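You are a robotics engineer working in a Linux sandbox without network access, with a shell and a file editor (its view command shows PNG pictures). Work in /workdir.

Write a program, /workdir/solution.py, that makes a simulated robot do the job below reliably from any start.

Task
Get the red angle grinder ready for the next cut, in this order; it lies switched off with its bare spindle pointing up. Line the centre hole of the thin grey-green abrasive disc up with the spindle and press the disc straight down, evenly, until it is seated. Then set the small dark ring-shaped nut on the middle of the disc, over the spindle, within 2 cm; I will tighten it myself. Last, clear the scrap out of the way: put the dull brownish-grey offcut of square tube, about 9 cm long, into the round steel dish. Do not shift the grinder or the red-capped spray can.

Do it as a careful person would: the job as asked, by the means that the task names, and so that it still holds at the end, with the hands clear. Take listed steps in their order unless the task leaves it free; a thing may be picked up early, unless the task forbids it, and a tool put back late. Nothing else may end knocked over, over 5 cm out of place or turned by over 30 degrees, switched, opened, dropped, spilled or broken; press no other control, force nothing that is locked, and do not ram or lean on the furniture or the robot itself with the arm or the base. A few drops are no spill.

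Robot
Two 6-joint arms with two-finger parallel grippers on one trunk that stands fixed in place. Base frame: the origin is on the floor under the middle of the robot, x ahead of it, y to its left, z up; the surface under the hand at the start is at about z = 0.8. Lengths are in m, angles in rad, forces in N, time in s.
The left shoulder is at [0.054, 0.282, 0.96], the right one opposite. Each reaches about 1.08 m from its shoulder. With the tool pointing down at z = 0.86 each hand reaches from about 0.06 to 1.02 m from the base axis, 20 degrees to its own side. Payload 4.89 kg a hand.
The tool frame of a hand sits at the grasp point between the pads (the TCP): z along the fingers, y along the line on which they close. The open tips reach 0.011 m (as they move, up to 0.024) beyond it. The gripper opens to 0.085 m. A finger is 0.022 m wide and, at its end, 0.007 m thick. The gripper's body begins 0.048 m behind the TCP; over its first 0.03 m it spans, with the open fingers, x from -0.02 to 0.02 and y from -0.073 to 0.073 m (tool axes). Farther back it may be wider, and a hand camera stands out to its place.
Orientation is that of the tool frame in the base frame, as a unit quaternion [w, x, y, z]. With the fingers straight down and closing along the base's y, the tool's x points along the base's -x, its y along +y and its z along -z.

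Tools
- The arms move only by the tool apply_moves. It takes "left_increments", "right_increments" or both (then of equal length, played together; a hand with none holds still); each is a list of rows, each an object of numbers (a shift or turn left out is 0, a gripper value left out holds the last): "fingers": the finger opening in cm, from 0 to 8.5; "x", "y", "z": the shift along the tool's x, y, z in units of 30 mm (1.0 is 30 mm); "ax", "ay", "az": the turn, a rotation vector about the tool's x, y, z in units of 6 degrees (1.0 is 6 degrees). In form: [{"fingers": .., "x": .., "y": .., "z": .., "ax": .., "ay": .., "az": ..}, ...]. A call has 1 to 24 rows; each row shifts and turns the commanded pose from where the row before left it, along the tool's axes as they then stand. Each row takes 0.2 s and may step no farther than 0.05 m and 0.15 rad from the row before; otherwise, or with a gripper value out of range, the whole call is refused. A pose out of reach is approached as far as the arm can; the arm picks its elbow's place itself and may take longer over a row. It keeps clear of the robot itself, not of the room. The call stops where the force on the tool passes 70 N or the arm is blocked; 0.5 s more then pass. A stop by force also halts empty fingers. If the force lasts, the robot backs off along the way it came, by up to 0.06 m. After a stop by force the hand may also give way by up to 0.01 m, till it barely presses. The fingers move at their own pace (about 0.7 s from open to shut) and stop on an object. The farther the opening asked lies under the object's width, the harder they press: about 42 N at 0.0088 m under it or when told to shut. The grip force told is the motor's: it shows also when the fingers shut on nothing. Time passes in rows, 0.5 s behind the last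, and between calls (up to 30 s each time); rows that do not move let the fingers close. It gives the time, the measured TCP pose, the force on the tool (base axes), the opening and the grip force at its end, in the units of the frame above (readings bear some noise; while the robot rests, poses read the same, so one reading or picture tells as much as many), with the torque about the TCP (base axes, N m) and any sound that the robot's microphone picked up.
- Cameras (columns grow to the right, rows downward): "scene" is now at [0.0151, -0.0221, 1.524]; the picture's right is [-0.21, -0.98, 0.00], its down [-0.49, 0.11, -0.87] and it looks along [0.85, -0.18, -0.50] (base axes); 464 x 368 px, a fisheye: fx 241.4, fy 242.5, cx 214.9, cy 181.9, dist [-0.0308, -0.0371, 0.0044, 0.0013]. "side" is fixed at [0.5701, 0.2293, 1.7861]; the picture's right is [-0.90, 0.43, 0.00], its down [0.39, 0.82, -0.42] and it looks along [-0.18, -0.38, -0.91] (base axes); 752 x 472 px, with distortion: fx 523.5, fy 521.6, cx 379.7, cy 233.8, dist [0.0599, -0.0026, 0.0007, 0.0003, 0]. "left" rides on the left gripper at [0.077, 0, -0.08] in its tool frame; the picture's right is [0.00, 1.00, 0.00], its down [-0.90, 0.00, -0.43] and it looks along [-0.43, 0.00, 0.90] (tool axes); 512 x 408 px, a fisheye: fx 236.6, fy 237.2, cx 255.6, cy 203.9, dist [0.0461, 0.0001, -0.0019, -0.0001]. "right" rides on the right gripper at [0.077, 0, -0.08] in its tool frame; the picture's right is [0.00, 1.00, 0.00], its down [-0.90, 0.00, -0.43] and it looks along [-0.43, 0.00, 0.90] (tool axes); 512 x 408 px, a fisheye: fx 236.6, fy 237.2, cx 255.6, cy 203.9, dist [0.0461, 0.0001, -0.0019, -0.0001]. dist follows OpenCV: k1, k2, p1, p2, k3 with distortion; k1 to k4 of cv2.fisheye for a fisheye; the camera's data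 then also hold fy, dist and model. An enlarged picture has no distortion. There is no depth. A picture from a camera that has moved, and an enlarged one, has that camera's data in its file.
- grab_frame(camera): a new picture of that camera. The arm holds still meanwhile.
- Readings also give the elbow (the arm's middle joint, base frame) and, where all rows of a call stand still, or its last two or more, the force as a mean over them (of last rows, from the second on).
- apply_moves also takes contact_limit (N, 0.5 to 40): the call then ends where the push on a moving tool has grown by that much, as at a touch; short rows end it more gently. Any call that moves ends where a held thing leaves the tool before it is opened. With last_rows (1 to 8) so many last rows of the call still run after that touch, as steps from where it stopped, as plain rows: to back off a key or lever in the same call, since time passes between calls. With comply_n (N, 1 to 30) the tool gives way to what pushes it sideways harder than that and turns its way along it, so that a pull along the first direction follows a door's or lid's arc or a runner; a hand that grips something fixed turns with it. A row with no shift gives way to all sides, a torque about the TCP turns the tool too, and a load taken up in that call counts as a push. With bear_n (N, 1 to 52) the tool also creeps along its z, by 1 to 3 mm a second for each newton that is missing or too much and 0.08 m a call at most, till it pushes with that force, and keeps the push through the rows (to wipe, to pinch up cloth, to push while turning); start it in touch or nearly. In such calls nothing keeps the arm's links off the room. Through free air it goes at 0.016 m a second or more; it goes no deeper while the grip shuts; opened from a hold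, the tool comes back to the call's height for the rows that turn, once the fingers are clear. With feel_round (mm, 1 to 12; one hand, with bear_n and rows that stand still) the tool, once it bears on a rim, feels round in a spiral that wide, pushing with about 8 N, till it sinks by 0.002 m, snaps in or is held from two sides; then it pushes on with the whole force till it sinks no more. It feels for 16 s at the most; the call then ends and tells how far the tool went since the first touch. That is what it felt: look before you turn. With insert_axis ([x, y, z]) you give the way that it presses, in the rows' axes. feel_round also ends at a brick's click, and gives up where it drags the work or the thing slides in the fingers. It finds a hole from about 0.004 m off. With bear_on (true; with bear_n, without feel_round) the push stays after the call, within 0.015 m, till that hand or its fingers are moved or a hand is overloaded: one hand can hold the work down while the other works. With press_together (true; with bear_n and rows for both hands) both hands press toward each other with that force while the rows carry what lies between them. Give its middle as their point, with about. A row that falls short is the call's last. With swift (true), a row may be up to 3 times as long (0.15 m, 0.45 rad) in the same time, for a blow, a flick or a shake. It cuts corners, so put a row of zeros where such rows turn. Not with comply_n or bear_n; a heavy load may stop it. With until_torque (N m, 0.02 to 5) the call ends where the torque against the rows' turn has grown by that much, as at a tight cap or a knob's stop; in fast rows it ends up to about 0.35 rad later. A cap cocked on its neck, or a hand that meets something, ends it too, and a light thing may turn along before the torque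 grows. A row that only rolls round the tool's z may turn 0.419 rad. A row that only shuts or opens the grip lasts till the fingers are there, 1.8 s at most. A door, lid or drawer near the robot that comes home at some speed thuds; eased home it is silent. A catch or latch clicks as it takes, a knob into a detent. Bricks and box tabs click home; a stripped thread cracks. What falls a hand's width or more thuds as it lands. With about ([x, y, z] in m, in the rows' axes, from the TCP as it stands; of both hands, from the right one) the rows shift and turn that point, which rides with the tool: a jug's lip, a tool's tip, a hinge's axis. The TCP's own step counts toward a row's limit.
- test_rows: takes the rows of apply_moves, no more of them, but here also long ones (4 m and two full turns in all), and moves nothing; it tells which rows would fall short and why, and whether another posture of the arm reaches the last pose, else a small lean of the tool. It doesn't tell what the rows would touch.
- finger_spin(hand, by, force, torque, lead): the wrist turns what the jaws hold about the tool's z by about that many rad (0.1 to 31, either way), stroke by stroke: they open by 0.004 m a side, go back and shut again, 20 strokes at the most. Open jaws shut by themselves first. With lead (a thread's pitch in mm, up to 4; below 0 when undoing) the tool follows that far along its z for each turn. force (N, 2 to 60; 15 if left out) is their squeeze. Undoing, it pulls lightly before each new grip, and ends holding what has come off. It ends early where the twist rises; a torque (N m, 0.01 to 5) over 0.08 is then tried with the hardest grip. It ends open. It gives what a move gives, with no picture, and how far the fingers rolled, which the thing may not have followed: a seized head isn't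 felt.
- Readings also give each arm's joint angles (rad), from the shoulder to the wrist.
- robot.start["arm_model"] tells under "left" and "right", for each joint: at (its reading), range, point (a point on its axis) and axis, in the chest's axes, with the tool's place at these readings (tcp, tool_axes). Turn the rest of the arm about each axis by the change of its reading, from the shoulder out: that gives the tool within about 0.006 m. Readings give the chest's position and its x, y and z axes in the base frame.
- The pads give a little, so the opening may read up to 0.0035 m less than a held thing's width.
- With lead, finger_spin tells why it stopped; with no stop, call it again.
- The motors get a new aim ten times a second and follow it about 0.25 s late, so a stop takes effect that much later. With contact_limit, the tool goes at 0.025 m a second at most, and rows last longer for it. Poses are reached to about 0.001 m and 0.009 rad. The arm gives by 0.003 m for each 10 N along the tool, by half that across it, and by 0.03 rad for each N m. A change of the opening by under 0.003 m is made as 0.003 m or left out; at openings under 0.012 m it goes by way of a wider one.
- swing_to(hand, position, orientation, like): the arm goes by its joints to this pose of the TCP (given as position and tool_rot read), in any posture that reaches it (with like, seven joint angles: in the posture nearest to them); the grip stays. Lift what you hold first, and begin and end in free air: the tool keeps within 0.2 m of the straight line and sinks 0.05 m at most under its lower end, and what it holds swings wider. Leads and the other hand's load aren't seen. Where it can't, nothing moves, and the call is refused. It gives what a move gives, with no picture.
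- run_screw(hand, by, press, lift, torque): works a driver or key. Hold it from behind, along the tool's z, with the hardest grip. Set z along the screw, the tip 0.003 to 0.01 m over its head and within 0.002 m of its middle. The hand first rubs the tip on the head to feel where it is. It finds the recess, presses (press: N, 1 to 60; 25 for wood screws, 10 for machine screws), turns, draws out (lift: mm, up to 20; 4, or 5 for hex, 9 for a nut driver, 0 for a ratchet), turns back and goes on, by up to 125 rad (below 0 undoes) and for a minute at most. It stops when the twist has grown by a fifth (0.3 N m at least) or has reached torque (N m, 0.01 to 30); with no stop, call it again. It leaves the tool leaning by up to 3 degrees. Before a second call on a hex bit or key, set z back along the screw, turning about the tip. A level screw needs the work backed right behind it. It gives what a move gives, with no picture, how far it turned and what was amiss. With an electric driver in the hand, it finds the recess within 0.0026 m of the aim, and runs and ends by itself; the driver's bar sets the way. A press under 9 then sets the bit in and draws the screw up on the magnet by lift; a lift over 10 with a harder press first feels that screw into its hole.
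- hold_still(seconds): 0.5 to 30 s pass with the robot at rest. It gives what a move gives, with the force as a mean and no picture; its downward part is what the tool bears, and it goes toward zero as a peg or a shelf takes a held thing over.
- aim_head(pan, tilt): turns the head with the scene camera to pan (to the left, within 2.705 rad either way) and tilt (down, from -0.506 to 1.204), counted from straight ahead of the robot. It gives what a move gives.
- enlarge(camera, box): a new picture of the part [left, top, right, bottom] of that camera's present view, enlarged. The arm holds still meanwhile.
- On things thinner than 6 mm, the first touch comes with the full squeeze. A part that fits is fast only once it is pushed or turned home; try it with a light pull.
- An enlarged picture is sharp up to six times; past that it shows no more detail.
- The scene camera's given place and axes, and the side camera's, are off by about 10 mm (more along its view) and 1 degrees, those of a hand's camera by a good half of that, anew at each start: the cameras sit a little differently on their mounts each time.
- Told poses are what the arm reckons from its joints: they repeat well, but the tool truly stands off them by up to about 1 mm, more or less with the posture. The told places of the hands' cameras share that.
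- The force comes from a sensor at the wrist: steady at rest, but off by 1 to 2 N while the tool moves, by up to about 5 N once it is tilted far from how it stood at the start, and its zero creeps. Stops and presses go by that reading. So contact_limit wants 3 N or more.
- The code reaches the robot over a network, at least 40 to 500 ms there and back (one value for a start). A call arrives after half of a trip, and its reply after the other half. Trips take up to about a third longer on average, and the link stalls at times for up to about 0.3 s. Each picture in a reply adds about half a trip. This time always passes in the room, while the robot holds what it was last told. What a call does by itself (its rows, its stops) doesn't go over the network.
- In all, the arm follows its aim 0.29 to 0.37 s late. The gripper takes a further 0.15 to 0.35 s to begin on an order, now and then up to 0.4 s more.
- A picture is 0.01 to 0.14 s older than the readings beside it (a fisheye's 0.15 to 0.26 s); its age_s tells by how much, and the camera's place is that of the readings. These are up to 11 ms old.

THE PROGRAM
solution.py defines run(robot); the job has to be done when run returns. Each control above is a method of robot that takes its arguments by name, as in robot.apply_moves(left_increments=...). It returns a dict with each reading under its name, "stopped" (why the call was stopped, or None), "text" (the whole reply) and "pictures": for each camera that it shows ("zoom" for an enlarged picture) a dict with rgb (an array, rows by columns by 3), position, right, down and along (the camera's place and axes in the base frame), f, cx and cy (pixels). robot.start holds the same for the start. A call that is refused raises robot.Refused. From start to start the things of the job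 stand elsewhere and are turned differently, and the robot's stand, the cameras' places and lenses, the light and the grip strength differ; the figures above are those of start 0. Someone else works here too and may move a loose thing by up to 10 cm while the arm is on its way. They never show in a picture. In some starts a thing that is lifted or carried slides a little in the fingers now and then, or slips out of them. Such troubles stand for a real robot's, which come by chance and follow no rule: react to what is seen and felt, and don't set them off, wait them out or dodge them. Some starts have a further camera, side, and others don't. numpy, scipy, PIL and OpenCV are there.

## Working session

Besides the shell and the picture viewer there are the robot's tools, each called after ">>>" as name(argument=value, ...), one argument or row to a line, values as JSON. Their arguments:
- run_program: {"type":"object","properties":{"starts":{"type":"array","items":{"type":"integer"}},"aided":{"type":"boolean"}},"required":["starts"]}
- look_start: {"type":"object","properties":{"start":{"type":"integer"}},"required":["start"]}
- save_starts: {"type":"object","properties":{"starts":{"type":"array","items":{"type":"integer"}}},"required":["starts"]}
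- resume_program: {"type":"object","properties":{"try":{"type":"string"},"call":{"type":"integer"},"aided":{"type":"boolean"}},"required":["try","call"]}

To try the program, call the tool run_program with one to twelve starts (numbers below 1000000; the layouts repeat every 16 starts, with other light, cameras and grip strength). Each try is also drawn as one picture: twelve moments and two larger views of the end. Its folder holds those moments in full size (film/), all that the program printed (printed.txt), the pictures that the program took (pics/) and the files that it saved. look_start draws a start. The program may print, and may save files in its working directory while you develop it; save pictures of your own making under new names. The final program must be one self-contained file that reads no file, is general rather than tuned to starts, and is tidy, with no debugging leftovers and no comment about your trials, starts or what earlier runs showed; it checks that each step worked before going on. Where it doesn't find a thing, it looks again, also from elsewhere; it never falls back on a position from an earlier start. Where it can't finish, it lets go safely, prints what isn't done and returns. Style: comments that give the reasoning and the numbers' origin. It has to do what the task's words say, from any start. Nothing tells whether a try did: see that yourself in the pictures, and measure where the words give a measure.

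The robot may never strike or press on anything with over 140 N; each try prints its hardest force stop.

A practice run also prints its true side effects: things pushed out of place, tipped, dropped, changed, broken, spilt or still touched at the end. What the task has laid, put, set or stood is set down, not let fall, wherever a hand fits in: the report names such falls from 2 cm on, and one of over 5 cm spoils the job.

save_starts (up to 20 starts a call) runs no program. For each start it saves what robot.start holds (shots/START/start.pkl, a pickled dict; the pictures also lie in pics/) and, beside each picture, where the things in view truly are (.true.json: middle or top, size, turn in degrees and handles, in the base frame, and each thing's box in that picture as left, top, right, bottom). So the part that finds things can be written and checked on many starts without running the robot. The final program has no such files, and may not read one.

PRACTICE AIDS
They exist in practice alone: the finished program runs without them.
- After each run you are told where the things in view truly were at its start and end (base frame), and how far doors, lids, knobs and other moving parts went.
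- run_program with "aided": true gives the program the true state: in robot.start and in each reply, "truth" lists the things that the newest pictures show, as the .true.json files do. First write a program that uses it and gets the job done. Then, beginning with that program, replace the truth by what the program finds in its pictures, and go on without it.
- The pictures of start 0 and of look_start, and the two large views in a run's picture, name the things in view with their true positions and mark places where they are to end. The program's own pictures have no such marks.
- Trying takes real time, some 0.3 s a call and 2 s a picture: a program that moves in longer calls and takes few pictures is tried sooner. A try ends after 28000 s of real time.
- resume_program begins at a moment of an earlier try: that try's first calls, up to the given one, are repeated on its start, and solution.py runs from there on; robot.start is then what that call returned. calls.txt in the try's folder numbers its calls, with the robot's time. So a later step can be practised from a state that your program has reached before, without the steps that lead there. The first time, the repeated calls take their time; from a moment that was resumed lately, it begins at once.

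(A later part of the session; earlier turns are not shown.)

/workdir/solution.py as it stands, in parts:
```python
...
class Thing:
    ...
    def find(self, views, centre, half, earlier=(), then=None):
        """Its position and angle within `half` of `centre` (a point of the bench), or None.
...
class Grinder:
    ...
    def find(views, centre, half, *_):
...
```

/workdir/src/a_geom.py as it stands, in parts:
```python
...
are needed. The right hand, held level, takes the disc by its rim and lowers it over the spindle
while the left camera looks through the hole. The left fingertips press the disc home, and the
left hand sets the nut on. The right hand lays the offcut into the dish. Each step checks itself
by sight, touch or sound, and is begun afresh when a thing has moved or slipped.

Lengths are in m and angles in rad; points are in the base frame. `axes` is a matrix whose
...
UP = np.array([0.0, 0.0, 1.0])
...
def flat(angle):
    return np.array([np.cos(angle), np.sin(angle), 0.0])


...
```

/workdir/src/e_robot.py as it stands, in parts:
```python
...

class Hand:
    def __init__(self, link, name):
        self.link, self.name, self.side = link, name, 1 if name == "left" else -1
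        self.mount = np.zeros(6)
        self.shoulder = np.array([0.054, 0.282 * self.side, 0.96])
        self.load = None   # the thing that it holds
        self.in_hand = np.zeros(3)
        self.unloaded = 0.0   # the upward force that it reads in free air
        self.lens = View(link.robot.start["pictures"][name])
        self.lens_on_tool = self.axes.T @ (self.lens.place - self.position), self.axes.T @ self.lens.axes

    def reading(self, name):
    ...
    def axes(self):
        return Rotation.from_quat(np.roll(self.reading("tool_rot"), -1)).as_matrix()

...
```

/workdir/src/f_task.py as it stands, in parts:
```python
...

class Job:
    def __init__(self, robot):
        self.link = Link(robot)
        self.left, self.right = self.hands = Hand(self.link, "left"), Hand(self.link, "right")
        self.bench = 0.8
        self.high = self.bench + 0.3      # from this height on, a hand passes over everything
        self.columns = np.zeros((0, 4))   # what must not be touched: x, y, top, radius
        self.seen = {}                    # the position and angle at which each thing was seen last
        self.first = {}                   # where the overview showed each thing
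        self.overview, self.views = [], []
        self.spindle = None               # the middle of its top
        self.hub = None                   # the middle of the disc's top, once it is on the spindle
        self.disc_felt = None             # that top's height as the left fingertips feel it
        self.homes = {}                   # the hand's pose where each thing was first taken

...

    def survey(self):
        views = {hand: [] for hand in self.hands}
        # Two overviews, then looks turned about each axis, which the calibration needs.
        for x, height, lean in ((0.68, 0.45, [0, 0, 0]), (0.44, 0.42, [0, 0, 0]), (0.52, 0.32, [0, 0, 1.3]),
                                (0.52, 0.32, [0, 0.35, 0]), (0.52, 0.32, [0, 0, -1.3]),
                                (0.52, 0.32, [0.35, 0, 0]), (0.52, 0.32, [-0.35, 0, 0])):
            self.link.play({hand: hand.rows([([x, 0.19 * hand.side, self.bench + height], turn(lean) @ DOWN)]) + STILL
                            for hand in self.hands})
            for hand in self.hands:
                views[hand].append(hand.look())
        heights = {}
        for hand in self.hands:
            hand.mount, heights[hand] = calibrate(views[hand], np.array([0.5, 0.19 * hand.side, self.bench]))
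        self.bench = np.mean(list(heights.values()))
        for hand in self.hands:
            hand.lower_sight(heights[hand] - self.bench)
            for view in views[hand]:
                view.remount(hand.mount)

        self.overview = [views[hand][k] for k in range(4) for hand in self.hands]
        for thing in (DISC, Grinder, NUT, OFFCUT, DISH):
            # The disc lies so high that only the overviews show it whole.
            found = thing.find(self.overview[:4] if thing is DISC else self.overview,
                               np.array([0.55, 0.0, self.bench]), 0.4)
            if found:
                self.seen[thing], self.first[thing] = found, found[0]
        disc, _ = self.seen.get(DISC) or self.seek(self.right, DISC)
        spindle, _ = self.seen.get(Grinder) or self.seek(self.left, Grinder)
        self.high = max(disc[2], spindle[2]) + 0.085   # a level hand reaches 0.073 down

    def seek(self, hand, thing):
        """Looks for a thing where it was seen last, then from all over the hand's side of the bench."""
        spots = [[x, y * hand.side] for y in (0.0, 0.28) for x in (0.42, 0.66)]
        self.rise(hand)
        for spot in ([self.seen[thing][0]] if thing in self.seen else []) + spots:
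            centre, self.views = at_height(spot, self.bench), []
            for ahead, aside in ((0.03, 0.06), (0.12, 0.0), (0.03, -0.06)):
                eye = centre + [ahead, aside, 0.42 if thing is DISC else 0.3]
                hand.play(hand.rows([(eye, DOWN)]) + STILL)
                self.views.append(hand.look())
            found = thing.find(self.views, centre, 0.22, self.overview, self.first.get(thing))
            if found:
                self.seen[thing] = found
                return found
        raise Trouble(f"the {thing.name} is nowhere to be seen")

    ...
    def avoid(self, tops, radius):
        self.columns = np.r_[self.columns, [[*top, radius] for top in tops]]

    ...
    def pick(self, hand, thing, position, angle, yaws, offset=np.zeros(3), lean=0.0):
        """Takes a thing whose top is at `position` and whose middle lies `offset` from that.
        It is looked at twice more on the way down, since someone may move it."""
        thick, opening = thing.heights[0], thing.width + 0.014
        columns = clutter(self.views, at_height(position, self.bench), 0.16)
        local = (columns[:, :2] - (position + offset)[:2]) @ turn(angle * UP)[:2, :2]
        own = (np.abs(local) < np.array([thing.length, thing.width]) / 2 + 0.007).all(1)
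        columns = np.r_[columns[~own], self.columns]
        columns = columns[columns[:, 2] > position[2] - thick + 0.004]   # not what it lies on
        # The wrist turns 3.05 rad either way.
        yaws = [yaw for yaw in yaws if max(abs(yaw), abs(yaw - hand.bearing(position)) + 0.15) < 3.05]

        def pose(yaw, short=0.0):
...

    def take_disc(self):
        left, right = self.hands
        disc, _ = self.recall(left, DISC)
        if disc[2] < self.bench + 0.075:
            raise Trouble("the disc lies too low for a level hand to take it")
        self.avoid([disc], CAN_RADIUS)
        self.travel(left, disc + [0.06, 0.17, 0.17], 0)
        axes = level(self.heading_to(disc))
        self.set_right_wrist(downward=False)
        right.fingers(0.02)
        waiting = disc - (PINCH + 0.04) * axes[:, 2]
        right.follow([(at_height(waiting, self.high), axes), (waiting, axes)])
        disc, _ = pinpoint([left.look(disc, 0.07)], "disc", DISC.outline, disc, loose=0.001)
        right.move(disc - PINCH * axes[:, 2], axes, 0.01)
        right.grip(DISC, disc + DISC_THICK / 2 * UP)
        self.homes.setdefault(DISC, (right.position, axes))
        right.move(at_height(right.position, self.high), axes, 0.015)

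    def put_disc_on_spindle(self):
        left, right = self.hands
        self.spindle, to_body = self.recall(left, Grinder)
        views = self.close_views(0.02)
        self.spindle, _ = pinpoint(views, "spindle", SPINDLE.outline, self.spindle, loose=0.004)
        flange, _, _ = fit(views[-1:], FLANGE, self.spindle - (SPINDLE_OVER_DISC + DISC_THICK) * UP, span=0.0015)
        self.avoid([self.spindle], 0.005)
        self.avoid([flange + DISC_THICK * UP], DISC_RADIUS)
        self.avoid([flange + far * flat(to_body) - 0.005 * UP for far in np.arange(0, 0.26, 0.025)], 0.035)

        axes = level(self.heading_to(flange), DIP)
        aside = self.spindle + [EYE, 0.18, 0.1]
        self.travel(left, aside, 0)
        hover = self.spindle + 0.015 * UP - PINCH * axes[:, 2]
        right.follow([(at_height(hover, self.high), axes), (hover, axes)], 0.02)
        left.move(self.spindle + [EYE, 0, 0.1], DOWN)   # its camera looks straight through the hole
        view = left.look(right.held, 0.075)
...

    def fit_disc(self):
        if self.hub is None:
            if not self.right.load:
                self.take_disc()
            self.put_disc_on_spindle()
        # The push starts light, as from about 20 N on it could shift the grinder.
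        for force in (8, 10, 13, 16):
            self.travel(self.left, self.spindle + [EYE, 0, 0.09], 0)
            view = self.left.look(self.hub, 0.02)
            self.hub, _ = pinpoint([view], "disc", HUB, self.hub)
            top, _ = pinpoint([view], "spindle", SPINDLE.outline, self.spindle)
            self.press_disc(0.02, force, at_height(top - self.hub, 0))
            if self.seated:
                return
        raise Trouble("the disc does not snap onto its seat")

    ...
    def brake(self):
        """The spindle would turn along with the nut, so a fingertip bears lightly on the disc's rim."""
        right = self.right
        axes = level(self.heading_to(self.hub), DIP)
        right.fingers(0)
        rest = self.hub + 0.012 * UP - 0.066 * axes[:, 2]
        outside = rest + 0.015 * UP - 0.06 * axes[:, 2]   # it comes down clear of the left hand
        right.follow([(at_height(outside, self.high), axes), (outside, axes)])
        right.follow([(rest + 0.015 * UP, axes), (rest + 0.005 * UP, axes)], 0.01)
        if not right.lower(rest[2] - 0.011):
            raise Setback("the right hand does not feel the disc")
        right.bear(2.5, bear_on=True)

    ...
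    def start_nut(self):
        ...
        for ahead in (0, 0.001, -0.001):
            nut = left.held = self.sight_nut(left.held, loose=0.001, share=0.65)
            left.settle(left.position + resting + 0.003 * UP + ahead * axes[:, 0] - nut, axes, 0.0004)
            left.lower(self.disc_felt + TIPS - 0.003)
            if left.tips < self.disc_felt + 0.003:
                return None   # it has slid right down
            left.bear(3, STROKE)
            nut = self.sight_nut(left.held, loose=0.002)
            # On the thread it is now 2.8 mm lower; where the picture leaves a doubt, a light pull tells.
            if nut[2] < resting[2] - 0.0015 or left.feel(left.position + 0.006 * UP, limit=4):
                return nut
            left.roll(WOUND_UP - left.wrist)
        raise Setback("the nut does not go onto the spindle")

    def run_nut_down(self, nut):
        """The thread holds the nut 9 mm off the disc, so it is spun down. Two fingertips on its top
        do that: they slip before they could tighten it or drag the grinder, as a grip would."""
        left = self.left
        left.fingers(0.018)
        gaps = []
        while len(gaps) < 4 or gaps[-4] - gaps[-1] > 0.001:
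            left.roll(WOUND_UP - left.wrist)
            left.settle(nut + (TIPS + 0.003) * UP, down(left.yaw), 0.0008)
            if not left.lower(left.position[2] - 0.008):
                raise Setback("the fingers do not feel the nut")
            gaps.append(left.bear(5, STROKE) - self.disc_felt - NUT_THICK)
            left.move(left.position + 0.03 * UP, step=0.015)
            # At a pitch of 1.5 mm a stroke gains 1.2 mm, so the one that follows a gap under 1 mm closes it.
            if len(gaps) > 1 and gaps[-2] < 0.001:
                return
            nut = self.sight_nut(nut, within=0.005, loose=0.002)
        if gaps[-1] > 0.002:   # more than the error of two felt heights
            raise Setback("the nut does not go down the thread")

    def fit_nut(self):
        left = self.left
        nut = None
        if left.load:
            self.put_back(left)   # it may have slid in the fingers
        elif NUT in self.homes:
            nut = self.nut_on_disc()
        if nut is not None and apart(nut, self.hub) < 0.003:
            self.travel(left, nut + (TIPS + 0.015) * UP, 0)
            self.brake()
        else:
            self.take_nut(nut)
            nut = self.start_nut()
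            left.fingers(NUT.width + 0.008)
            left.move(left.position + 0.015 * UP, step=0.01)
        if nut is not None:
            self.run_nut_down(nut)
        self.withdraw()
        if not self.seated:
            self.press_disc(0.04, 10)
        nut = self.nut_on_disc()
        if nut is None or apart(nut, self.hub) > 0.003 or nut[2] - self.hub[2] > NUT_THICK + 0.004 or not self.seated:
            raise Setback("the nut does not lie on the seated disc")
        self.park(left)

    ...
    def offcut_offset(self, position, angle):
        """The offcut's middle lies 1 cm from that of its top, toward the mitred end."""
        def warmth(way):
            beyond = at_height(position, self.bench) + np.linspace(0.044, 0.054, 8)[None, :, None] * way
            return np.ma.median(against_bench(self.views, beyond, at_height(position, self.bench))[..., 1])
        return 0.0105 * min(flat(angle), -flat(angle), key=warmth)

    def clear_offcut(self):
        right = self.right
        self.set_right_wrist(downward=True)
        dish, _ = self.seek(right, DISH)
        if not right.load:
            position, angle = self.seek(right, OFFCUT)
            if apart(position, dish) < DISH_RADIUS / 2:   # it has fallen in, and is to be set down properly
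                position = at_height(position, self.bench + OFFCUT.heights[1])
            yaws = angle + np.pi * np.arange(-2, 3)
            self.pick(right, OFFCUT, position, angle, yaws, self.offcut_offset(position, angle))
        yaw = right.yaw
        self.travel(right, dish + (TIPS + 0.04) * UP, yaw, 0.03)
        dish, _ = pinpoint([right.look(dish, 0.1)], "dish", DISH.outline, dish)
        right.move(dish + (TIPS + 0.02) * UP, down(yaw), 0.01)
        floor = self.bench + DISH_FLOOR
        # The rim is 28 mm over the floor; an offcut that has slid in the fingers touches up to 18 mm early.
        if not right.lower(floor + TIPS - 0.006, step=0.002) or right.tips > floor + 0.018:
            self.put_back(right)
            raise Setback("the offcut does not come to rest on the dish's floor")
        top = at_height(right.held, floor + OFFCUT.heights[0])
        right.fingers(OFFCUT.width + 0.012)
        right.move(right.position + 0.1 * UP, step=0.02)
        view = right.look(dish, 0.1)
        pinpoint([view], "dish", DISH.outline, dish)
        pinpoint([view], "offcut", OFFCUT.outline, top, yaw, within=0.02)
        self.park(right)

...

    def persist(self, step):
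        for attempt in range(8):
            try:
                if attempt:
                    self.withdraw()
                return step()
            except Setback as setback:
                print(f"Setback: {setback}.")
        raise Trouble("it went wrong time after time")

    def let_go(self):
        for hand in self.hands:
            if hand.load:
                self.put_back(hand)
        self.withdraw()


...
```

```bash
cd /workdir && python3 - <<'EOF'
def sub(f, a, b):
    s = open(f).read()
    assert s.count(a) == 1, (f, a, s.count(a))
    open(f, 'w').write(s.replace(a, b))
F='src/f_task.py'
sub('src/a_geom.py', '''while the left camera looks through the hole. The left fingertips press the disc home, and the
left hand sets the nut on. The right hand lays the offcut into the dish. Each step checks itself
by sight, touch or sound, and is begun afresh when a thing has moved or slipped.
''', '''while the left camera looks through the hole. The left fingertips press the disc home. The left
hand sets the nut on and lets it run down the thread till it lies on the disc, untightened. The
right hand lays the offcut into the dish. Each step checks itself by sight, touch or sound, and
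is begun afresh when a thing has moved or slipped.
''')
sub('src/e_robot.py', '''class Hand:
    def __init__''', '''class Hand:
    """One arm with its gripper and camera, moved by poses in the base frame."""

    def __init__''')
sub(F, '''class Job:
    def __init__''', '''class Job:
    """The steps of the job, with what has been learnt about the bench so far."""

    def __init__''')
sub(F, '''        self.bench = 0.8
''', '''        self.bench = 0.8                  # its nominal height, till the survey has measured it
''')
sub(F, '''    def survey(self):
''', '''    def survey(self):
        """Calibrates both hand cameras, measures the bench and finds the things on it."""
''')
sub(F, '''            found = thing.find(self.views, centre, 0.22,''', '''            # These views cover 0.22 m either way, twice as far as a thing may be moved.
            found = thing.find(self.views, centre, 0.22,''')
sub(F, '''        thick, opening = thing.heights[0], thing.width + 0.014
''', '''        thick, opening = thing.heights[0], thing.width + 0.014   # 7 mm of room on each side
''')
sub(F, '''    def take_disc(self):
''', '''    def take_disc(self):
        """The disc is wider than the gripper opens, so it is taken by its faces, where it overhangs the can."""
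''')
sub(F, '''    def put_disc_on_spindle(self):
''', '''    def put_disc_on_spindle(self):
        """Lines the hole up with the spindle, lowers the disc onto the flange and lets go."""
''')
sub(F, '''        self.avoid([flange + far * flat(to_body)''', '''        # The grinder's body is about 26 cm long and 7 cm wide.
        self.avoid([flange + far * flat(to_body)''')
sub(F, '''    def fit_disc(self):
''', '''    def fit_disc(self):
        """Gets the disc onto the spindle, and presses it till it is heard to snap home."""
''')
sub(F, '''        rest = self.hub + 0.012 * UP - 0.066 * axes[:, 2]
''', '''        rest = self.hub + 0.012 * UP - 0.066 * axes[:, 2]   # the tips lie 9 mm inside the rim
''')
sub(F, '''            # On the thread it is now 2.8 mm lower; where the picture leaves a doubt, a light pull tells.
''', '''            # On the thread it is now lower by its 1.6 mm lead-in and by the stroke's gain.
            # Where the picture leaves a doubt, a light pull tells.
''')
sub(F, '''        gaps = []
''', '''        gaps = []   # between nut and disc after each stroke; it goes on while three strokes gain 1 mm
''')
sub(F, '''    def fit_nut(self):
''', '''    def fit_nut(self):
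        """Gets the nut onto the middle of the disc, from wherever an earlier attempt has left it."""
''')
sub(F, '''        """The offcut's middle lies 1 cm from that of its top, toward the mitred end."""
''', '''        """The offcut's middle lies 1 cm from that of its top, toward the mitred end.
        Beyond that end of the top there is still steel, which is less warm in tone than the bench."""
''')
sub(F, '''    def clear_offcut(self):
''', '''    def clear_offcut(self):
        """Lowers the offcut into the dish till it touches, lets go, and looks that it lies there."""
''')
sub(F, '''    def persist(self, step):
''', '''    def persist(self, step):
        """Runs a step; after a setback the hands withdraw, and the step begins anew."""
''')
sub(F, '''    def let_go(self):
''', '''    def let_go(self):
        """Leaves the bench safe when the job can't be finished."""
''')
EOF
./build.sh final; awk 'length > 120 {print FILENAME": "FNR": "length}' solution.py; cp solution.py final_v2.py; grep -n "open(\|truth\|pickle\|print(" solution.py
```

```text
1116 solution.py
1090:                print(f"Setback: {setback}.")
1109:            print(f"Giving up: {trouble}. Not done: {', '.join(name for _, name in steps)}.")
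1113:                print(f"The hands could not be taken clear: {further}.")
1116:    print("The disc is seated, the nut lies loose on it, and the offcut is in the dish.")
```

>>> run_program(
  starts=[1040,2041,3042,4043,5044,6045,7046,8047,9048,10049,11050,12051],
)

```text
start 1040: the program ran to its end; ended at 479 s after 231 calls; force stops 0; side effects: none; picture: runs/035_start1040/film.png
truly, at the start (base frame, m): grinder spindle middle [0.492, 0.175, 0.875], turned to -0.0 degrees (shut 0.0, open 360.0); knurled flange nut middle [0.55, 0.04, 0.804], turned 90.0 degrees; spare abrasive disc middle [0.67, -0.1, 1.0], turned 90.0 degrees; dull tube offcut middle [0.4, -0.014, 0.81], turned 90.0 degrees; steel parts dish middle [0.371, -0.288, 0.821], turned -87.0 degrees; lid middle [0.67, -0.1, 0.973], turned 90.0 degrees; tape measure middle [0.521, -0.218, 0.818], turned 113.0 degrees; spray can middle [0.67, -0.1, 0.889], turned 90.0 degrees; earth clamp middle [0.727, -0.385, 0.909], turned 96.0 degrees; earth clamp lever middle [0.733, -0.433, 0.926], turned to -0.3 degrees (shut -4.0, open 36.0); angle grinder middle [0.371, 0.181, 0.834], turned -3.0 degrees; wrist strap middle [0.494, -0.106, 0.803]; grinder switch middle [0.394, 0.213, 0.83], slid to 0.0 (shut 0.0, open 0.013)
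truly, at the end (base frame, m): grinder spindle middle [0.493, 0.172, 0.875], turned to -105.5 degrees (shut 0.0, open 360.0); knurled flange nut middle [0.493, 0.172, 0.882], turned 146.0 degrees; spare abrasive disc middle [0.493, 0.172, 0.877], turned 19.0 degrees; dull tube offcut middle [0.37, -0.289, 0.824], turned 90.0 degrees; steel parts dish middle [0.371, -0.288, 0.821], turned -87.0 degrees; lid middle [0.67, -0.1, 0.973], turned 90.0 degrees; tape lock middle [0.529, -0.253, 0.818], slid to 0.0 (shut 0.0, open 0.012); earth clamp middle [0.727, -0.385, 0.909], turned 96.0 degrees; tape measure middle [0.521, -0.218, 0.818], turned 113.0 degrees; marked wedge middle [0.665, 0.319, 0.838], turned 152.0 degrees; earth clamp lever middle [0.733, -0.433, 0.926], turned to -0.3 degrees (shut -4.0, open 36.0); grinder switch middle [0.395, 0.213, 0.832], slid to -0.0 (shut 0.0, open 0.013); angle grinder middle [0.371, 0.181, 0.834], turned -4.0 degrees; spray can middle [0.67, -0.1, 0.889], turned 90.0 degrees; combination square middle [0.416, -0.46, 0.809], turned 164.0 degrees; rule lock nut middle [0.424, -0.487, 0.812], turned to 0.0 degrees (shut 0.0, open 120.0)
truly, parts that move: grinder spindle turns from 0 (shut) to 360 (open) degrees: -0 at the start, -106.3 to 1.7 on the way, -105.5 at the end; earth clamp lever turns from -4 (shut) to 36 (open) degrees: -0.3 at the start, -0.3 to -0.3 on the way, -0.3 at the end; grinder switch slides from 0 (shut) to 13 (open) mm: 0 at the start, 0 to 0 on the way, -0 at the end; spindle lock button slides from 0 (shut) to 4 (open) mm: -0 at the start, -0 to -0 on the way, -0 at the end; tape hook slides from 0 (shut) to 1000 (open) mm: -0 at the start, -0 to -0 on the way, -0 at the end; tape lock slides from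 0 (shut) to 12 (open) mm: 0 at the start, 0 to 0 on the way, 0 at the end; mains switch turns from 0 (shut) to 90 (open) degrees: 90 at the start, 90 to 90 on the way, 90 at the end; long tube tail turns from -30 (shut) to 90 (open) degrees: -0 at the start, -0 to -0 on the way, -0 at the end
Setback: the nut is not where it was.
The disc is seated, the nut lies loose on it, and the offcut is in the dish.

start 2041: the program ran to its end; ended at 381 s after 192 calls; force stops 0; side effects: none; picture: runs/035_start2041/film.png
truly, at the start (base frame, m): grinder spindle middle [0.492, 0.175, 0.875], turned to -0.0 degrees (shut 0.0, open 360.0); knurled flange nut middle [0.55, 0.04, 0.804], turned 90.0 degrees; spare abrasive disc middle [0.67, -0.1, 1.0], turned 90.0 degrees; dull tube offcut middle [0.4, -0.014, 0.81], turned 90.0 degrees; steel parts dish middle [0.38, -0.2, 0.821], turned 90.0 degrees; marked wedge middle [0.665, 0.319, 0.838], turned 152.0 degrees; lid middle [0.67, -0.1, 0.973], turned 90.0 degrees; grinder switch middle [0.394, 0.213, 0.83], slid to 0.0 (shut 0.0, open 0.013); angle grinder middle [0.371, 0.181, 0.834], turned -3.0 degrees; welded chair frame middle [0.726, 0.276, 0.813], turned 138.0 degrees; spray can middle [0.67, -0.1, 0.889], turned 90.0 degrees; earth clamp middle [0.727, -0.385, 0.909], turned 96.0 degrees; tape measure middle [0.521, -0.218, 0.818], turned 113.0 degrees; tape hook middle [0.568, -0.244, 0.818], slid to -0.0 (shut 0.0, open 1.0); earth clamp lever middle [0.733, -0.433, 0.926], turned to -0.3 degrees (shut -4.0, open 36.0)
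truly, at the end (base frame, m): grinder spindle middle [0.492, 0.174, 0.875], turned to -7.4 degrees (shut 0.0, open 360.0); knurled flange nut middle [0.492, 0.174, 0.882], turned -117.0 degrees; spare abrasive disc middle [0.492, 0.174, 0.877], turned 124.0 degrees; dull tube offcut middle [0.382, -0.202, 0.824], turned 91.0 degrees; steel parts dish middle [0.38, -0.2, 0.821], turned 90.0 degrees; lid middle [0.67, -0.1, 0.973], turned 90.0 degrees; tape lock middle [0.529, -0.253, 0.818], slid to 0.0 (shut 0.0, open 0.012); earth clamp middle [0.727, -0.385, 0.909], turned 96.0 degrees; tape measure middle [0.521, -0.218, 0.818], turned 113.0 degrees; marked wedge middle [0.665, 0.319, 0.838], turned 152.0 degrees; earth clamp lever middle [0.733, -0.433, 0.926], turned to -0.3 degrees (shut -4.0, open 36.0); grinder switch middle [0.393, 0.212, 0.832], slid to -0.0 (shut 0.0, open 0.013); angle grinder middle [0.371, 0.179, 0.834], turned -2.0 degrees; spray can middle [0.67, -0.1, 0.889], turned 90.0 degrees; combination square middle [0.416, -0.46, 0.809], turned 164.0 degrees; rule lock nut middle [0.424, -0.487, 0.812], turned to 0.0 degrees (shut 0.0, open 120.0)
truly, parts that move: grinder spindle turns from 0 (shut) to 360 (open) degrees: -0 at the start, -7.4 to 0.1 on the way, -7.4 at the end; grinder switch slides from 0 (shut) to 13 (open) mm: 0 at the start, 0 to 0 on the way, -0 at the end; tape hook slides from 0 (shut) to 1000 (open) mm: -0 at the start, -0 to -0 on the way, -0 at the end; earth clamp lever turns from -4 (shut) to 36 (open) degrees: -0.3 at the start, -0.3 to -0.3 on the way, -0.3 at the end; spindle lock button slides from 0 (shut) to 4 (open) mm: -0 at the start, -0 to -0 on the way, -0 at the end; tape lock slides from 0 (shut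) to 12 (open) mm: 0 at the start, 0 to 0 on the way, 0 at the end; mains switch turns from 0 (shut) to 90 (open) degrees: 90 at the start, 90 to 90 on the way, 90 at the end; long tube tail turns from -30 (shut) to 90 (open) degrees: -0 at the start, -0 to -0 on the way, -0 at the end
The disc is seated, the nut lies loose on it, and the offcut is in the dish.

start 3042: the program ran to its end; ended at 481 s after 207 calls; force stops 0; side effects: none; picture: runs/035_start3042/film.png
truly, at the start (base frame, m): grinder spindle middle [0.542, 0.175, 0.875], turned to -0.0 degrees (shut 0.0, open 360.0); knurled flange nut middle [0.6, 0.04, 0.804], turned 90.0 degrees; spare abrasive disc middle [0.72, -0.1, 1.0], turned 90.0 degrees; dull tube offcut middle [0.45, -0.014, 0.81], turned 90.0 degrees; steel parts dish middle [0.43, -0.2, 0.821], turned 90.0 degrees; lid middle [0.72, -0.1, 0.973], turned 90.0 degrees; tape measure middle [0.571, -0.218, 0.818], turned 113.0 degrees; earth clamp middle [0.777, -0.385, 0.909], turned 96.0 degrees; spray can middle [0.72, -0.1, 0.889], turned 90.0 degrees; earth clamp lever middle [0.783, -0.433, 0.926], turned to -0.3 degrees (shut -4.0, open 36.0); wrist strap middle [0.544, -0.106, 0.803]; spindle lock button middle [0.574, 0.173, 0.842], slid to -0.0 (shut 0.0, open 0.004); grinder switch middle [0.444, 0.213, 0.83], slid to 0.0 (shut 0.0, open 0.013); angle grinder middle [0.421, 0.181, 0.834], turned -3.0 degrees; combination square middle [0.466, -0.46, 0.809], turned 164.0 degrees; rule lock nut middle [0.474, -0.487, 0.812], turned to 0.0 degrees (shut 0.0, open 120.0)
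truly, at the end (base frame, m): grinder spindle middle [0.543, 0.171, 0.875], turned to -59.8 degrees (shut 0.0, open 360.0); knurled flange nut middle [0.543, 0.171, 0.882], turned -164.0 degrees; spare abrasive disc middle [0.543, 0.171, 0.877], turned 71.0 degrees; dull tube offcut middle [0.43, -0.201, 0.824], turned 91.0 degrees; steel parts dish middle [0.43, -0.2, 0.821], turned 90.0 degrees; grinder switch middle [0.446, 0.214, 0.832], slid to -0.0 (shut 0.0, open 0.013); tape measure middle [0.571, -0.218, 0.818], turned 113.0 degrees; lid middle [0.72, -0.1, 0.973], turned 90.0 degrees; angle grinder middle [0.422, 0.182, 0.834], turned -5.0 degrees; marked wedge middle [0.715, 0.319, 0.838], turned 152.0 degrees; earth clamp middle [0.777, -0.385, 0.909], turned 96.0 degrees; earth clamp lever middle [0.783, -0.433, 0.926], turned to -0.3 degrees (shut -4.0, open 36.0); combination square middle [0.466, -0.46, 0.809], turned 164.0 degrees; rule lock nut middle [0.474, -0.487, 0.812], turned to 0.0 degrees (shut 0.0, open 120.0); spray can middle [0.72, -0.1, 0.889], turned 90.0 degrees; wrist strap middle [0.544, -0.106, 0.803]
truly, parts that move: grinder spindle turns from 0 (shut) to 360 (open) degrees: -0 at the start, -60.7 to 0.4 on the way, -59.8 at the end; earth clamp lever turns from -4 (shut) to 36 (open) degrees: -0.3 at the start, -0.3 to -0.3 on the way, -0.3 at the end; spindle lock button slides from 0 (shut) to 4 (open) mm: -0 at the start, -0 to -0 on the way, -0 at the end; grinder switch slides from 0 (shut) to 13 (open) mm: 0 at the start, 0 to 0 on the way, -0 at the end; rule lock nut turns from 0 (shut) to 120 (open) degrees: 0 at the start, 0 to 0 on the way, 0 at the end; tape hook slides from 0 (shut) to 1000 (open) mm: -0 at the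 start, -0 to -0 on the way, -0 at the end; tape lock slides from 0 (shut) to 12 (open) mm: 0 at the start, 0 to 0 on the way, 0 at the end; mains switch turns from 0 (shut) to 90 (open) degrees: 90 at the start, 90 to 90 on the way, 90 at the end
Setback: the nut is not where it was.
The disc is seated, the nut lies loose on it, and the offcut is in the dish.

start 4043: the program ran to its end; ended at 421 s after 203 calls; force stops 0; side effects: none; picture: runs/035_start4043/film.png
truly, at the start (base frame, m): grinder spindle middle [0.492, 0.175, 0.875], turned to -0.0 degrees (shut 0.0, open 360.0); knurled flange nut middle [0.55, 0.04, 0.804], turned 90.0 degrees; spare abrasive disc middle [0.67, -0.1, 1.0], turned 90.0 degrees; dull tube offcut middle [0.4, -0.014, 0.81], turned 90.0 degrees; steel parts dish middle [0.38, -0.2, 0.821], turned 90.0 degrees; lid middle [0.67, -0.1, 0.973], turned 90.0 degrees; spindle lock button middle [0.524, 0.173, 0.842], slid to -0.0 (shut 0.0, open 0.004); tape measure middle [0.521, -0.218, 0.818], turned 113.0 degrees; spray can middle [0.67, -0.1, 0.889], turned 90.0 degrees; angle grinder middle [0.371, 0.181, 0.834], turned -3.0 degrees; grinder switch middle [0.394, 0.213, 0.83], slid to 0.0 (shut 0.0, open 0.013); marked wedge middle [0.665, 0.319, 0.838], turned 152.0 degrees; earth clamp middle [0.727, -0.385, 0.909], turned 96.0 degrees; wrist strap middle [0.494, -0.106, 0.803]; earth clamp lever middle [0.733, -0.433, 0.926], turned to -0.3 degrees (shut -4.0, open 36.0); welded chair frame middle [0.726, 0.276, 0.813], turned 138.0 degrees
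truly, at the end (base frame, m): grinder spindle middle [0.492, 0.173, 0.875], turned to -10.6 degrees (shut 0.0, open 360.0); knurled flange nut middle [0.492, 0.173, 0.882], turned 148.0 degrees; spare abrasive disc middle [0.492, 0.173, 0.877], turned 125.0 degrees; dull tube offcut middle [0.381, -0.2, 0.824], turned 89.0 degrees; steel parts dish middle [0.38, -0.2, 0.821], turned 90.0 degrees; lid middle [0.67, -0.1, 0.973], turned 90.0 degrees; tape lock middle [0.529, -0.253, 0.818], slid to 0.0 (shut 0.0, open 0.012); spindle lock button middle [0.524, 0.173, 0.842], slid to -0.0 (shut 0.0, open 0.004); earth clamp middle [0.727, -0.385, 0.909], turned 96.0 degrees; tape measure middle [0.521, -0.218, 0.818], turned 113.0 degrees; marked wedge middle [0.665, 0.319, 0.838], turned 152.0 degrees; earth clamp lever middle [0.733, -0.433, 0.926], turned to -0.3 degrees (shut -4.0, open 36.0); grinder switch middle [0.394, 0.213, 0.832], slid to -0.0 (shut 0.0, open 0.013); angle grinder middle [0.371, 0.18, 0.834], turned -2.0 degrees; spray can middle [0.67, -0.1, 0.889], turned 90.0 degrees; combination square middle [0.416, -0.46, 0.809], turned 164.0 degrees
truly, parts that move: grinder spindle turns from 0 (shut) to 360 (open) degrees: -0 at the start, -10.8 to 0.2 on the way, -10.6 at the end; spindle lock button slides from 0 (shut) to 4 (open) mm: -0 at the start, -0 to -0 on the way, -0 at the end; grinder switch slides from 0 (shut) to 13 (open) mm: 0 at the start, 0 to 0 on the way, -0 at the end; earth clamp lever turns from -4 (shut) to 36 (open) degrees: -0.3 at the start, -0.3 to -0.3 on the way, -0.3 at the end; tape hook slides from 0 (shut) to 1000 (open) mm: -0 at the start, -0 to -0 on the way, -0 at the end; tape lock slides from 0 (shut) to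 12 (open) mm: 0 at the start, 0 to 0 on the way, 0 at the end; mains switch turns from 0 (shut) to 90 (open) degrees: 90 at the start, 90 to 90 on the way, 90 at the end; long tube tail turns from -30 (shut) to 90 (open) degrees: -0 at the start, -0 to -0 on the way, -0 at the end
Setback: the nut is not where it was.
The disc is seated, the nut lies loose on it, and the offcut is in the dish.

start 5044: the program ran to its end; ended at 385 s after 191 calls; force stops 0; side effects: none; picture: runs/035_start5044/film.png
truly, at the start (base frame, m): grinder spindle middle [0.443, 0.176, 0.874], turned to -0.0 degrees (shut 0.0, open 360.0); knurled flange nut middle [0.5, 0.04, 0.804], turned 90.0 degrees; spare abrasive disc middle [0.62, -0.1, 1.0], turned 90.0 degrees; dull tube offcut middle [0.35, -0.014, 0.81], turned 90.0 degrees; steel parts dish middle [0.33, -0.2, 0.821], turned 90.0 degrees; lid middle [0.62, -0.1, 0.973], turned 90.0 degrees; spray can middle [0.62, -0.1, 0.889], turned 90.0 degrees; marked wedge middle [0.615, 0.319, 0.838], turned 152.0 degrees; tape measure middle [0.471, -0.218, 0.818], turned 113.0 degrees; angle grinder middle [0.321, 0.181, 0.835], turned -3.0 degrees; grinder switch middle [0.344, 0.214, 0.831], slid to 0.0 (shut 0.0, open 0.013); wrist strap middle [0.444, -0.106, 0.803]; welded chair frame middle [0.676, 0.276, 0.813], turned 138.0 degrees; earth clamp middle [0.677, -0.385, 0.909], turned 96.0 degrees
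truly, at the end (base frame, m): grinder spindle middle [0.444, 0.173, 0.875], turned to -61.5 degrees (shut 0.0, open 360.0); knurled flange nut middle [0.444, 0.173, 0.882], turned -174.0 degrees; spare abrasive disc middle [0.444, 0.173, 0.877], turned 65.0 degrees; dull tube offcut middle [0.332, -0.2, 0.824], turned 90.0 degrees; steel parts dish middle [0.33, -0.2, 0.821], turned 90.0 degrees; lid middle [0.62, -0.1, 0.973], turned 90.0 degrees; earth clamp middle [0.675, -0.385, 0.903], turned 96.0 degrees; earth clamp lever middle [0.68, -0.433, 0.92], turned to -0.3 degrees (shut -4.0, open 36.0); marked wedge middle [0.615, 0.319, 0.838], turned 152.0 degrees; spindle lock button middle [0.476, 0.172, 0.842], slid to -0.0 (shut 0.0, open 0.004); tape lock middle [0.479, -0.253, 0.818], slid to 0.0 (shut 0.0, open 0.012); tape measure middle [0.471, -0.218, 0.818], turned 113.0 degrees; spray can middle [0.62, -0.1, 0.889], turned 90.0 degrees; grinder switch middle [0.346, 0.213, 0.832], slid to 0.0 (shut 0.0, open 0.013); angle grinder middle [0.323, 0.18, 0.834], turned -3.0 degrees; welded chair frame middle [0.676, 0.276, 0.813], turned 138.0 degrees
truly, parts that move: grinder spindle turns from 0 (shut) to 360 (open) degrees: -0 at the start, -62.2 to -0 on the way, -61.5 at the end; grinder switch slides from 0 (shut) to 13 (open) mm: 0 at the start, 0 to 0 on the way, 0 at the end; earth clamp lever turns from -4 (shut) to 36 (open) degrees: -0.3 at the start, -0.3 to -0.3 on the way, -0.3 at the end; spindle lock button slides from 0 (shut) to 4 (open) mm: -0 at the start, -0 to -0 on the way, -0 at the end; tape hook slides from 0 (shut) to 1000 (open) mm: -0 at the start, -0 to -0 on the way, -0 at the end; tape lock slides from 0 (shut) to 12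 (open) mm: 0 at the start, 0 to 0 on the way, 0 at the end; mains switch turns from 0 (shut) to 90 (open) degrees: 90 at the start, 90 to 90 on the way, 90 at the end; long tube tail turns from -30 (shut) to 90 (open) degrees: -0 at the start, -0 to -0 on the way, -0 at the end
The disc is seated, the nut lies loose on it, and the offcut is in the dish.

start 6045: the program ran to its end; ended at 403 s after 206 calls; force stops 0; side effects: none; picture: runs/035_start6045/film.png
truly, at the start (base frame, m): grinder spindle middle [0.492, 0.175, 0.875], turned to -0.0 degrees (shut 0.0, open 360.0); knurled flange nut middle [0.55, 0.04, 0.804], turned 90.0 degrees; spare abrasive disc middle [0.67, -0.1, 1.0], turned 90.0 degrees; dull tube offcut middle [0.4, -0.014, 0.81], turned 90.0 degrees; steel parts dish middle [0.38, -0.2, 0.821], turned 90.0 degrees; lid middle [0.67, -0.1, 0.973], turned 90.0 degrees; angle grinder middle [0.371, 0.181, 0.834], turned -3.0 degrees; grinder switch middle [0.394, 0.213, 0.83], slid to 0.0 (shut 0.0, open 0.013); marked wedge middle [0.665, 0.319, 0.838], turned 152.0 degrees; earth clamp middle [0.727, -0.385, 0.909], turned 96.0 degrees; tape measure middle [0.521, -0.218, 0.818], turned 113.0 degrees; spray can middle [0.67, -0.1, 0.889], turned 90.0 degrees; earth clamp lever middle [0.733, -0.433, 0.926], turned to -0.3 degrees (shut -4.0, open 36.0); welded chair frame middle [0.726, 0.276, 0.813], turned 138.0 degrees
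truly, at the end (base frame, m): grinder spindle middle [0.492, 0.175, 0.875], turned to -43.7 degrees (shut 0.0, open 360.0); knurled flange nut middle [0.492, 0.175, 0.882], turned 124.0 degrees; spare abrasive disc middle [0.492, 0.175, 0.877], turned 87.0 degrees; dull tube offcut middle [0.38, -0.204, 0.824], turned 91.0 degrees; steel parts dish middle [0.38, -0.2, 0.821], turned 90.0 degrees; lid middle [0.67, -0.1, 0.973], turned 90.0 degrees; tape lock middle [0.529, -0.253, 0.818], slid to 0.0 (shut 0.0, open 0.012); earth clamp middle [0.727, -0.385, 0.909], turned 96.0 degrees; tape measure middle [0.521, -0.218, 0.818], turned 113.0 degrees; marked wedge middle [0.665, 0.319, 0.838], turned 152.0 degrees; earth clamp lever middle [0.733, -0.433, 0.926], turned to -0.3 degrees (shut -4.0, open 36.0); grinder switch middle [0.393, 0.213, 0.832], slid to -0.0 (shut 0.0, open 0.013); angle grinder middle [0.371, 0.179, 0.834], turned -2.0 degrees; spray can middle [0.67, -0.1, 0.889], turned 90.0 degrees; combination square middle [0.416, -0.46, 0.809], turned 164.0 degrees; rule lock nut middle [0.424, -0.487, 0.812], turned to 0.0 degrees (shut 0.0, open 120.0)
truly, parts that move: grinder spindle turns from 0 (shut) to 360 (open) degrees: -0 at the start, -43.8 to 0.1 on the way, -43.7 at the end; grinder switch slides from 0 (shut) to 13 (open) mm: 0 at the start, 0 to 0 on the way, -0 at the end; earth clamp lever turns from -4 (shut) to 36 (open) degrees: -0.3 at the start, -0.3 to -0.3 on the way, -0.3 at the end; spindle lock button slides from 0 (shut) to 4 (open) mm: -0 at the start, -0 to -0 on the way, -0 at the end; tape lock slides from 0 (shut) to 12 (open) mm: 0 at the start, 0 to 0 on the way, 0 at the end; tape hook slides from 0 (shut) to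 1000 (open) mm: -0 at the start, -0 to -0 on the way, -0 at the end; mains switch turns from 0 (shut) to 90 (open) degrees: 90 at the start, 90 to 90 on the way, 90 at the end; long tube tail turns from -30 (shut) to 90 (open) degrees: -0 at the start, -0 to -0 on the way, -0 at the end
Setback: the nut is not where it was.
The disc is seated, the nut lies loose on it, and the offcut is in the dish.

start 7046: the program ran to its end; ended at 430 s after 196 calls; force stops 0; side effects: none; picture: runs/035_start7046/film.png
truly, at the start (base frame, m): grinder spindle middle [0.492, 0.175, 0.875], turned to -0.0 degrees (shut 0.0, open 360.0); knurled flange nut middle [0.55, 0.04, 0.804], turned 90.0 degrees; spare abrasive disc middle [0.67, -0.1, 1.0], turned 90.0 degrees; dull tube offcut middle [0.4, -0.014, 0.81], turned 90.0 degrees; steel parts dish middle [0.38, -0.2, 0.821], turned 90.0 degrees; lid middle [0.67, -0.1, 0.973], turned 90.0 degrees; grinder switch middle [0.394, 0.213, 0.83], slid to 0.0 (shut 0.0, open 0.013); angle grinder middle [0.371, 0.181, 0.834], turned -3.0 degrees; marked wedge middle [0.665, 0.319, 0.838], turned 152.0 degrees; spray can middle [0.67, -0.1, 0.889], turned 90.0 degrees; tape measure middle [0.521, -0.218, 0.818], turned 113.0 degrees; earth clamp middle [0.727, -0.385, 0.909], turned 96.0 degrees; earth clamp lever middle [0.733, -0.433, 0.926], turned to -0.3 degrees (shut -4.0, open 36.0)
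truly, at the end (base frame, m): grinder spindle middle [0.491, 0.175, 0.875], turned to -39.8 degrees (shut 0.0, open 360.0); knurled flange nut middle [0.491, 0.174, 0.882], turned -149.0 degrees; spare abrasive disc middle [0.491, 0.175, 0.877], turned 91.0 degrees; dull tube offcut middle [0.381, -0.199, 0.824], turned 90.0 degrees; steel parts dish middle [0.38, -0.2, 0.821], turned 90.0 degrees; lid middle [0.67, -0.1, 0.973], turned 90.0 degrees; earth clamp middle [0.727, -0.385, 0.909], turned 96.0 degrees; marked wedge middle [0.665, 0.319, 0.838], turned 152.0 degrees; tape measure middle [0.521, -0.218, 0.818], turned 113.0 degrees; earth clamp lever middle [0.733, -0.433, 0.926], turned to -0.3 degrees (shut -4.0, open 36.0); grinder switch middle [0.393, 0.213, 0.832], slid to -0.0 (shut 0.0, open 0.013); angle grinder middle [0.37, 0.18, 0.834], turned -2.0 degrees; spray can middle [0.67, -0.1, 0.889], turned 90.0 degrees; combination square middle [0.416, -0.46, 0.809], turned 164.0 degrees; rule lock nut middle [0.424, -0.487, 0.812], turned to 0.0 degrees (shut 0.0, open 120.0); wrist strap middle [0.494, -0.106, 0.803]
truly, parts that move: grinder spindle turns from 0 (shut) to 360 (open) degrees: -0 at the start, -39.8 to -0 on the way, -39.8 at the end; grinder switch slides from 0 (shut) to 13 (open) mm: 0 at the start, 0 to 0 on the way, -0 at the end; earth clamp lever turns from -4 (shut) to 36 (open) degrees: -0.3 at the start, -0.3 to -0.3 on the way, -0.3 at the end; spindle lock button slides from 0 (shut) to 4 (open) mm: -0 at the start, -0 to -0 on the way, -0 at the end; tape lock slides from 0 (shut) to 12 (open) mm: 0 at the start, 0 to 0 on the way, 0 at the end; tape hook slides from 0 (shut) to 1000 (open) mm: -0 at the start, -0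 to -0 on the way, -0 at the end; mains switch turns from 0 (shut) to 90 (open) degrees: 90 at the start, 90 to 90 on the way, 90 at the end; long tube tail turns from -30 (shut) to 90 (open) degrees: -0 at the start, -0 to -0 on the way, -0 at the end
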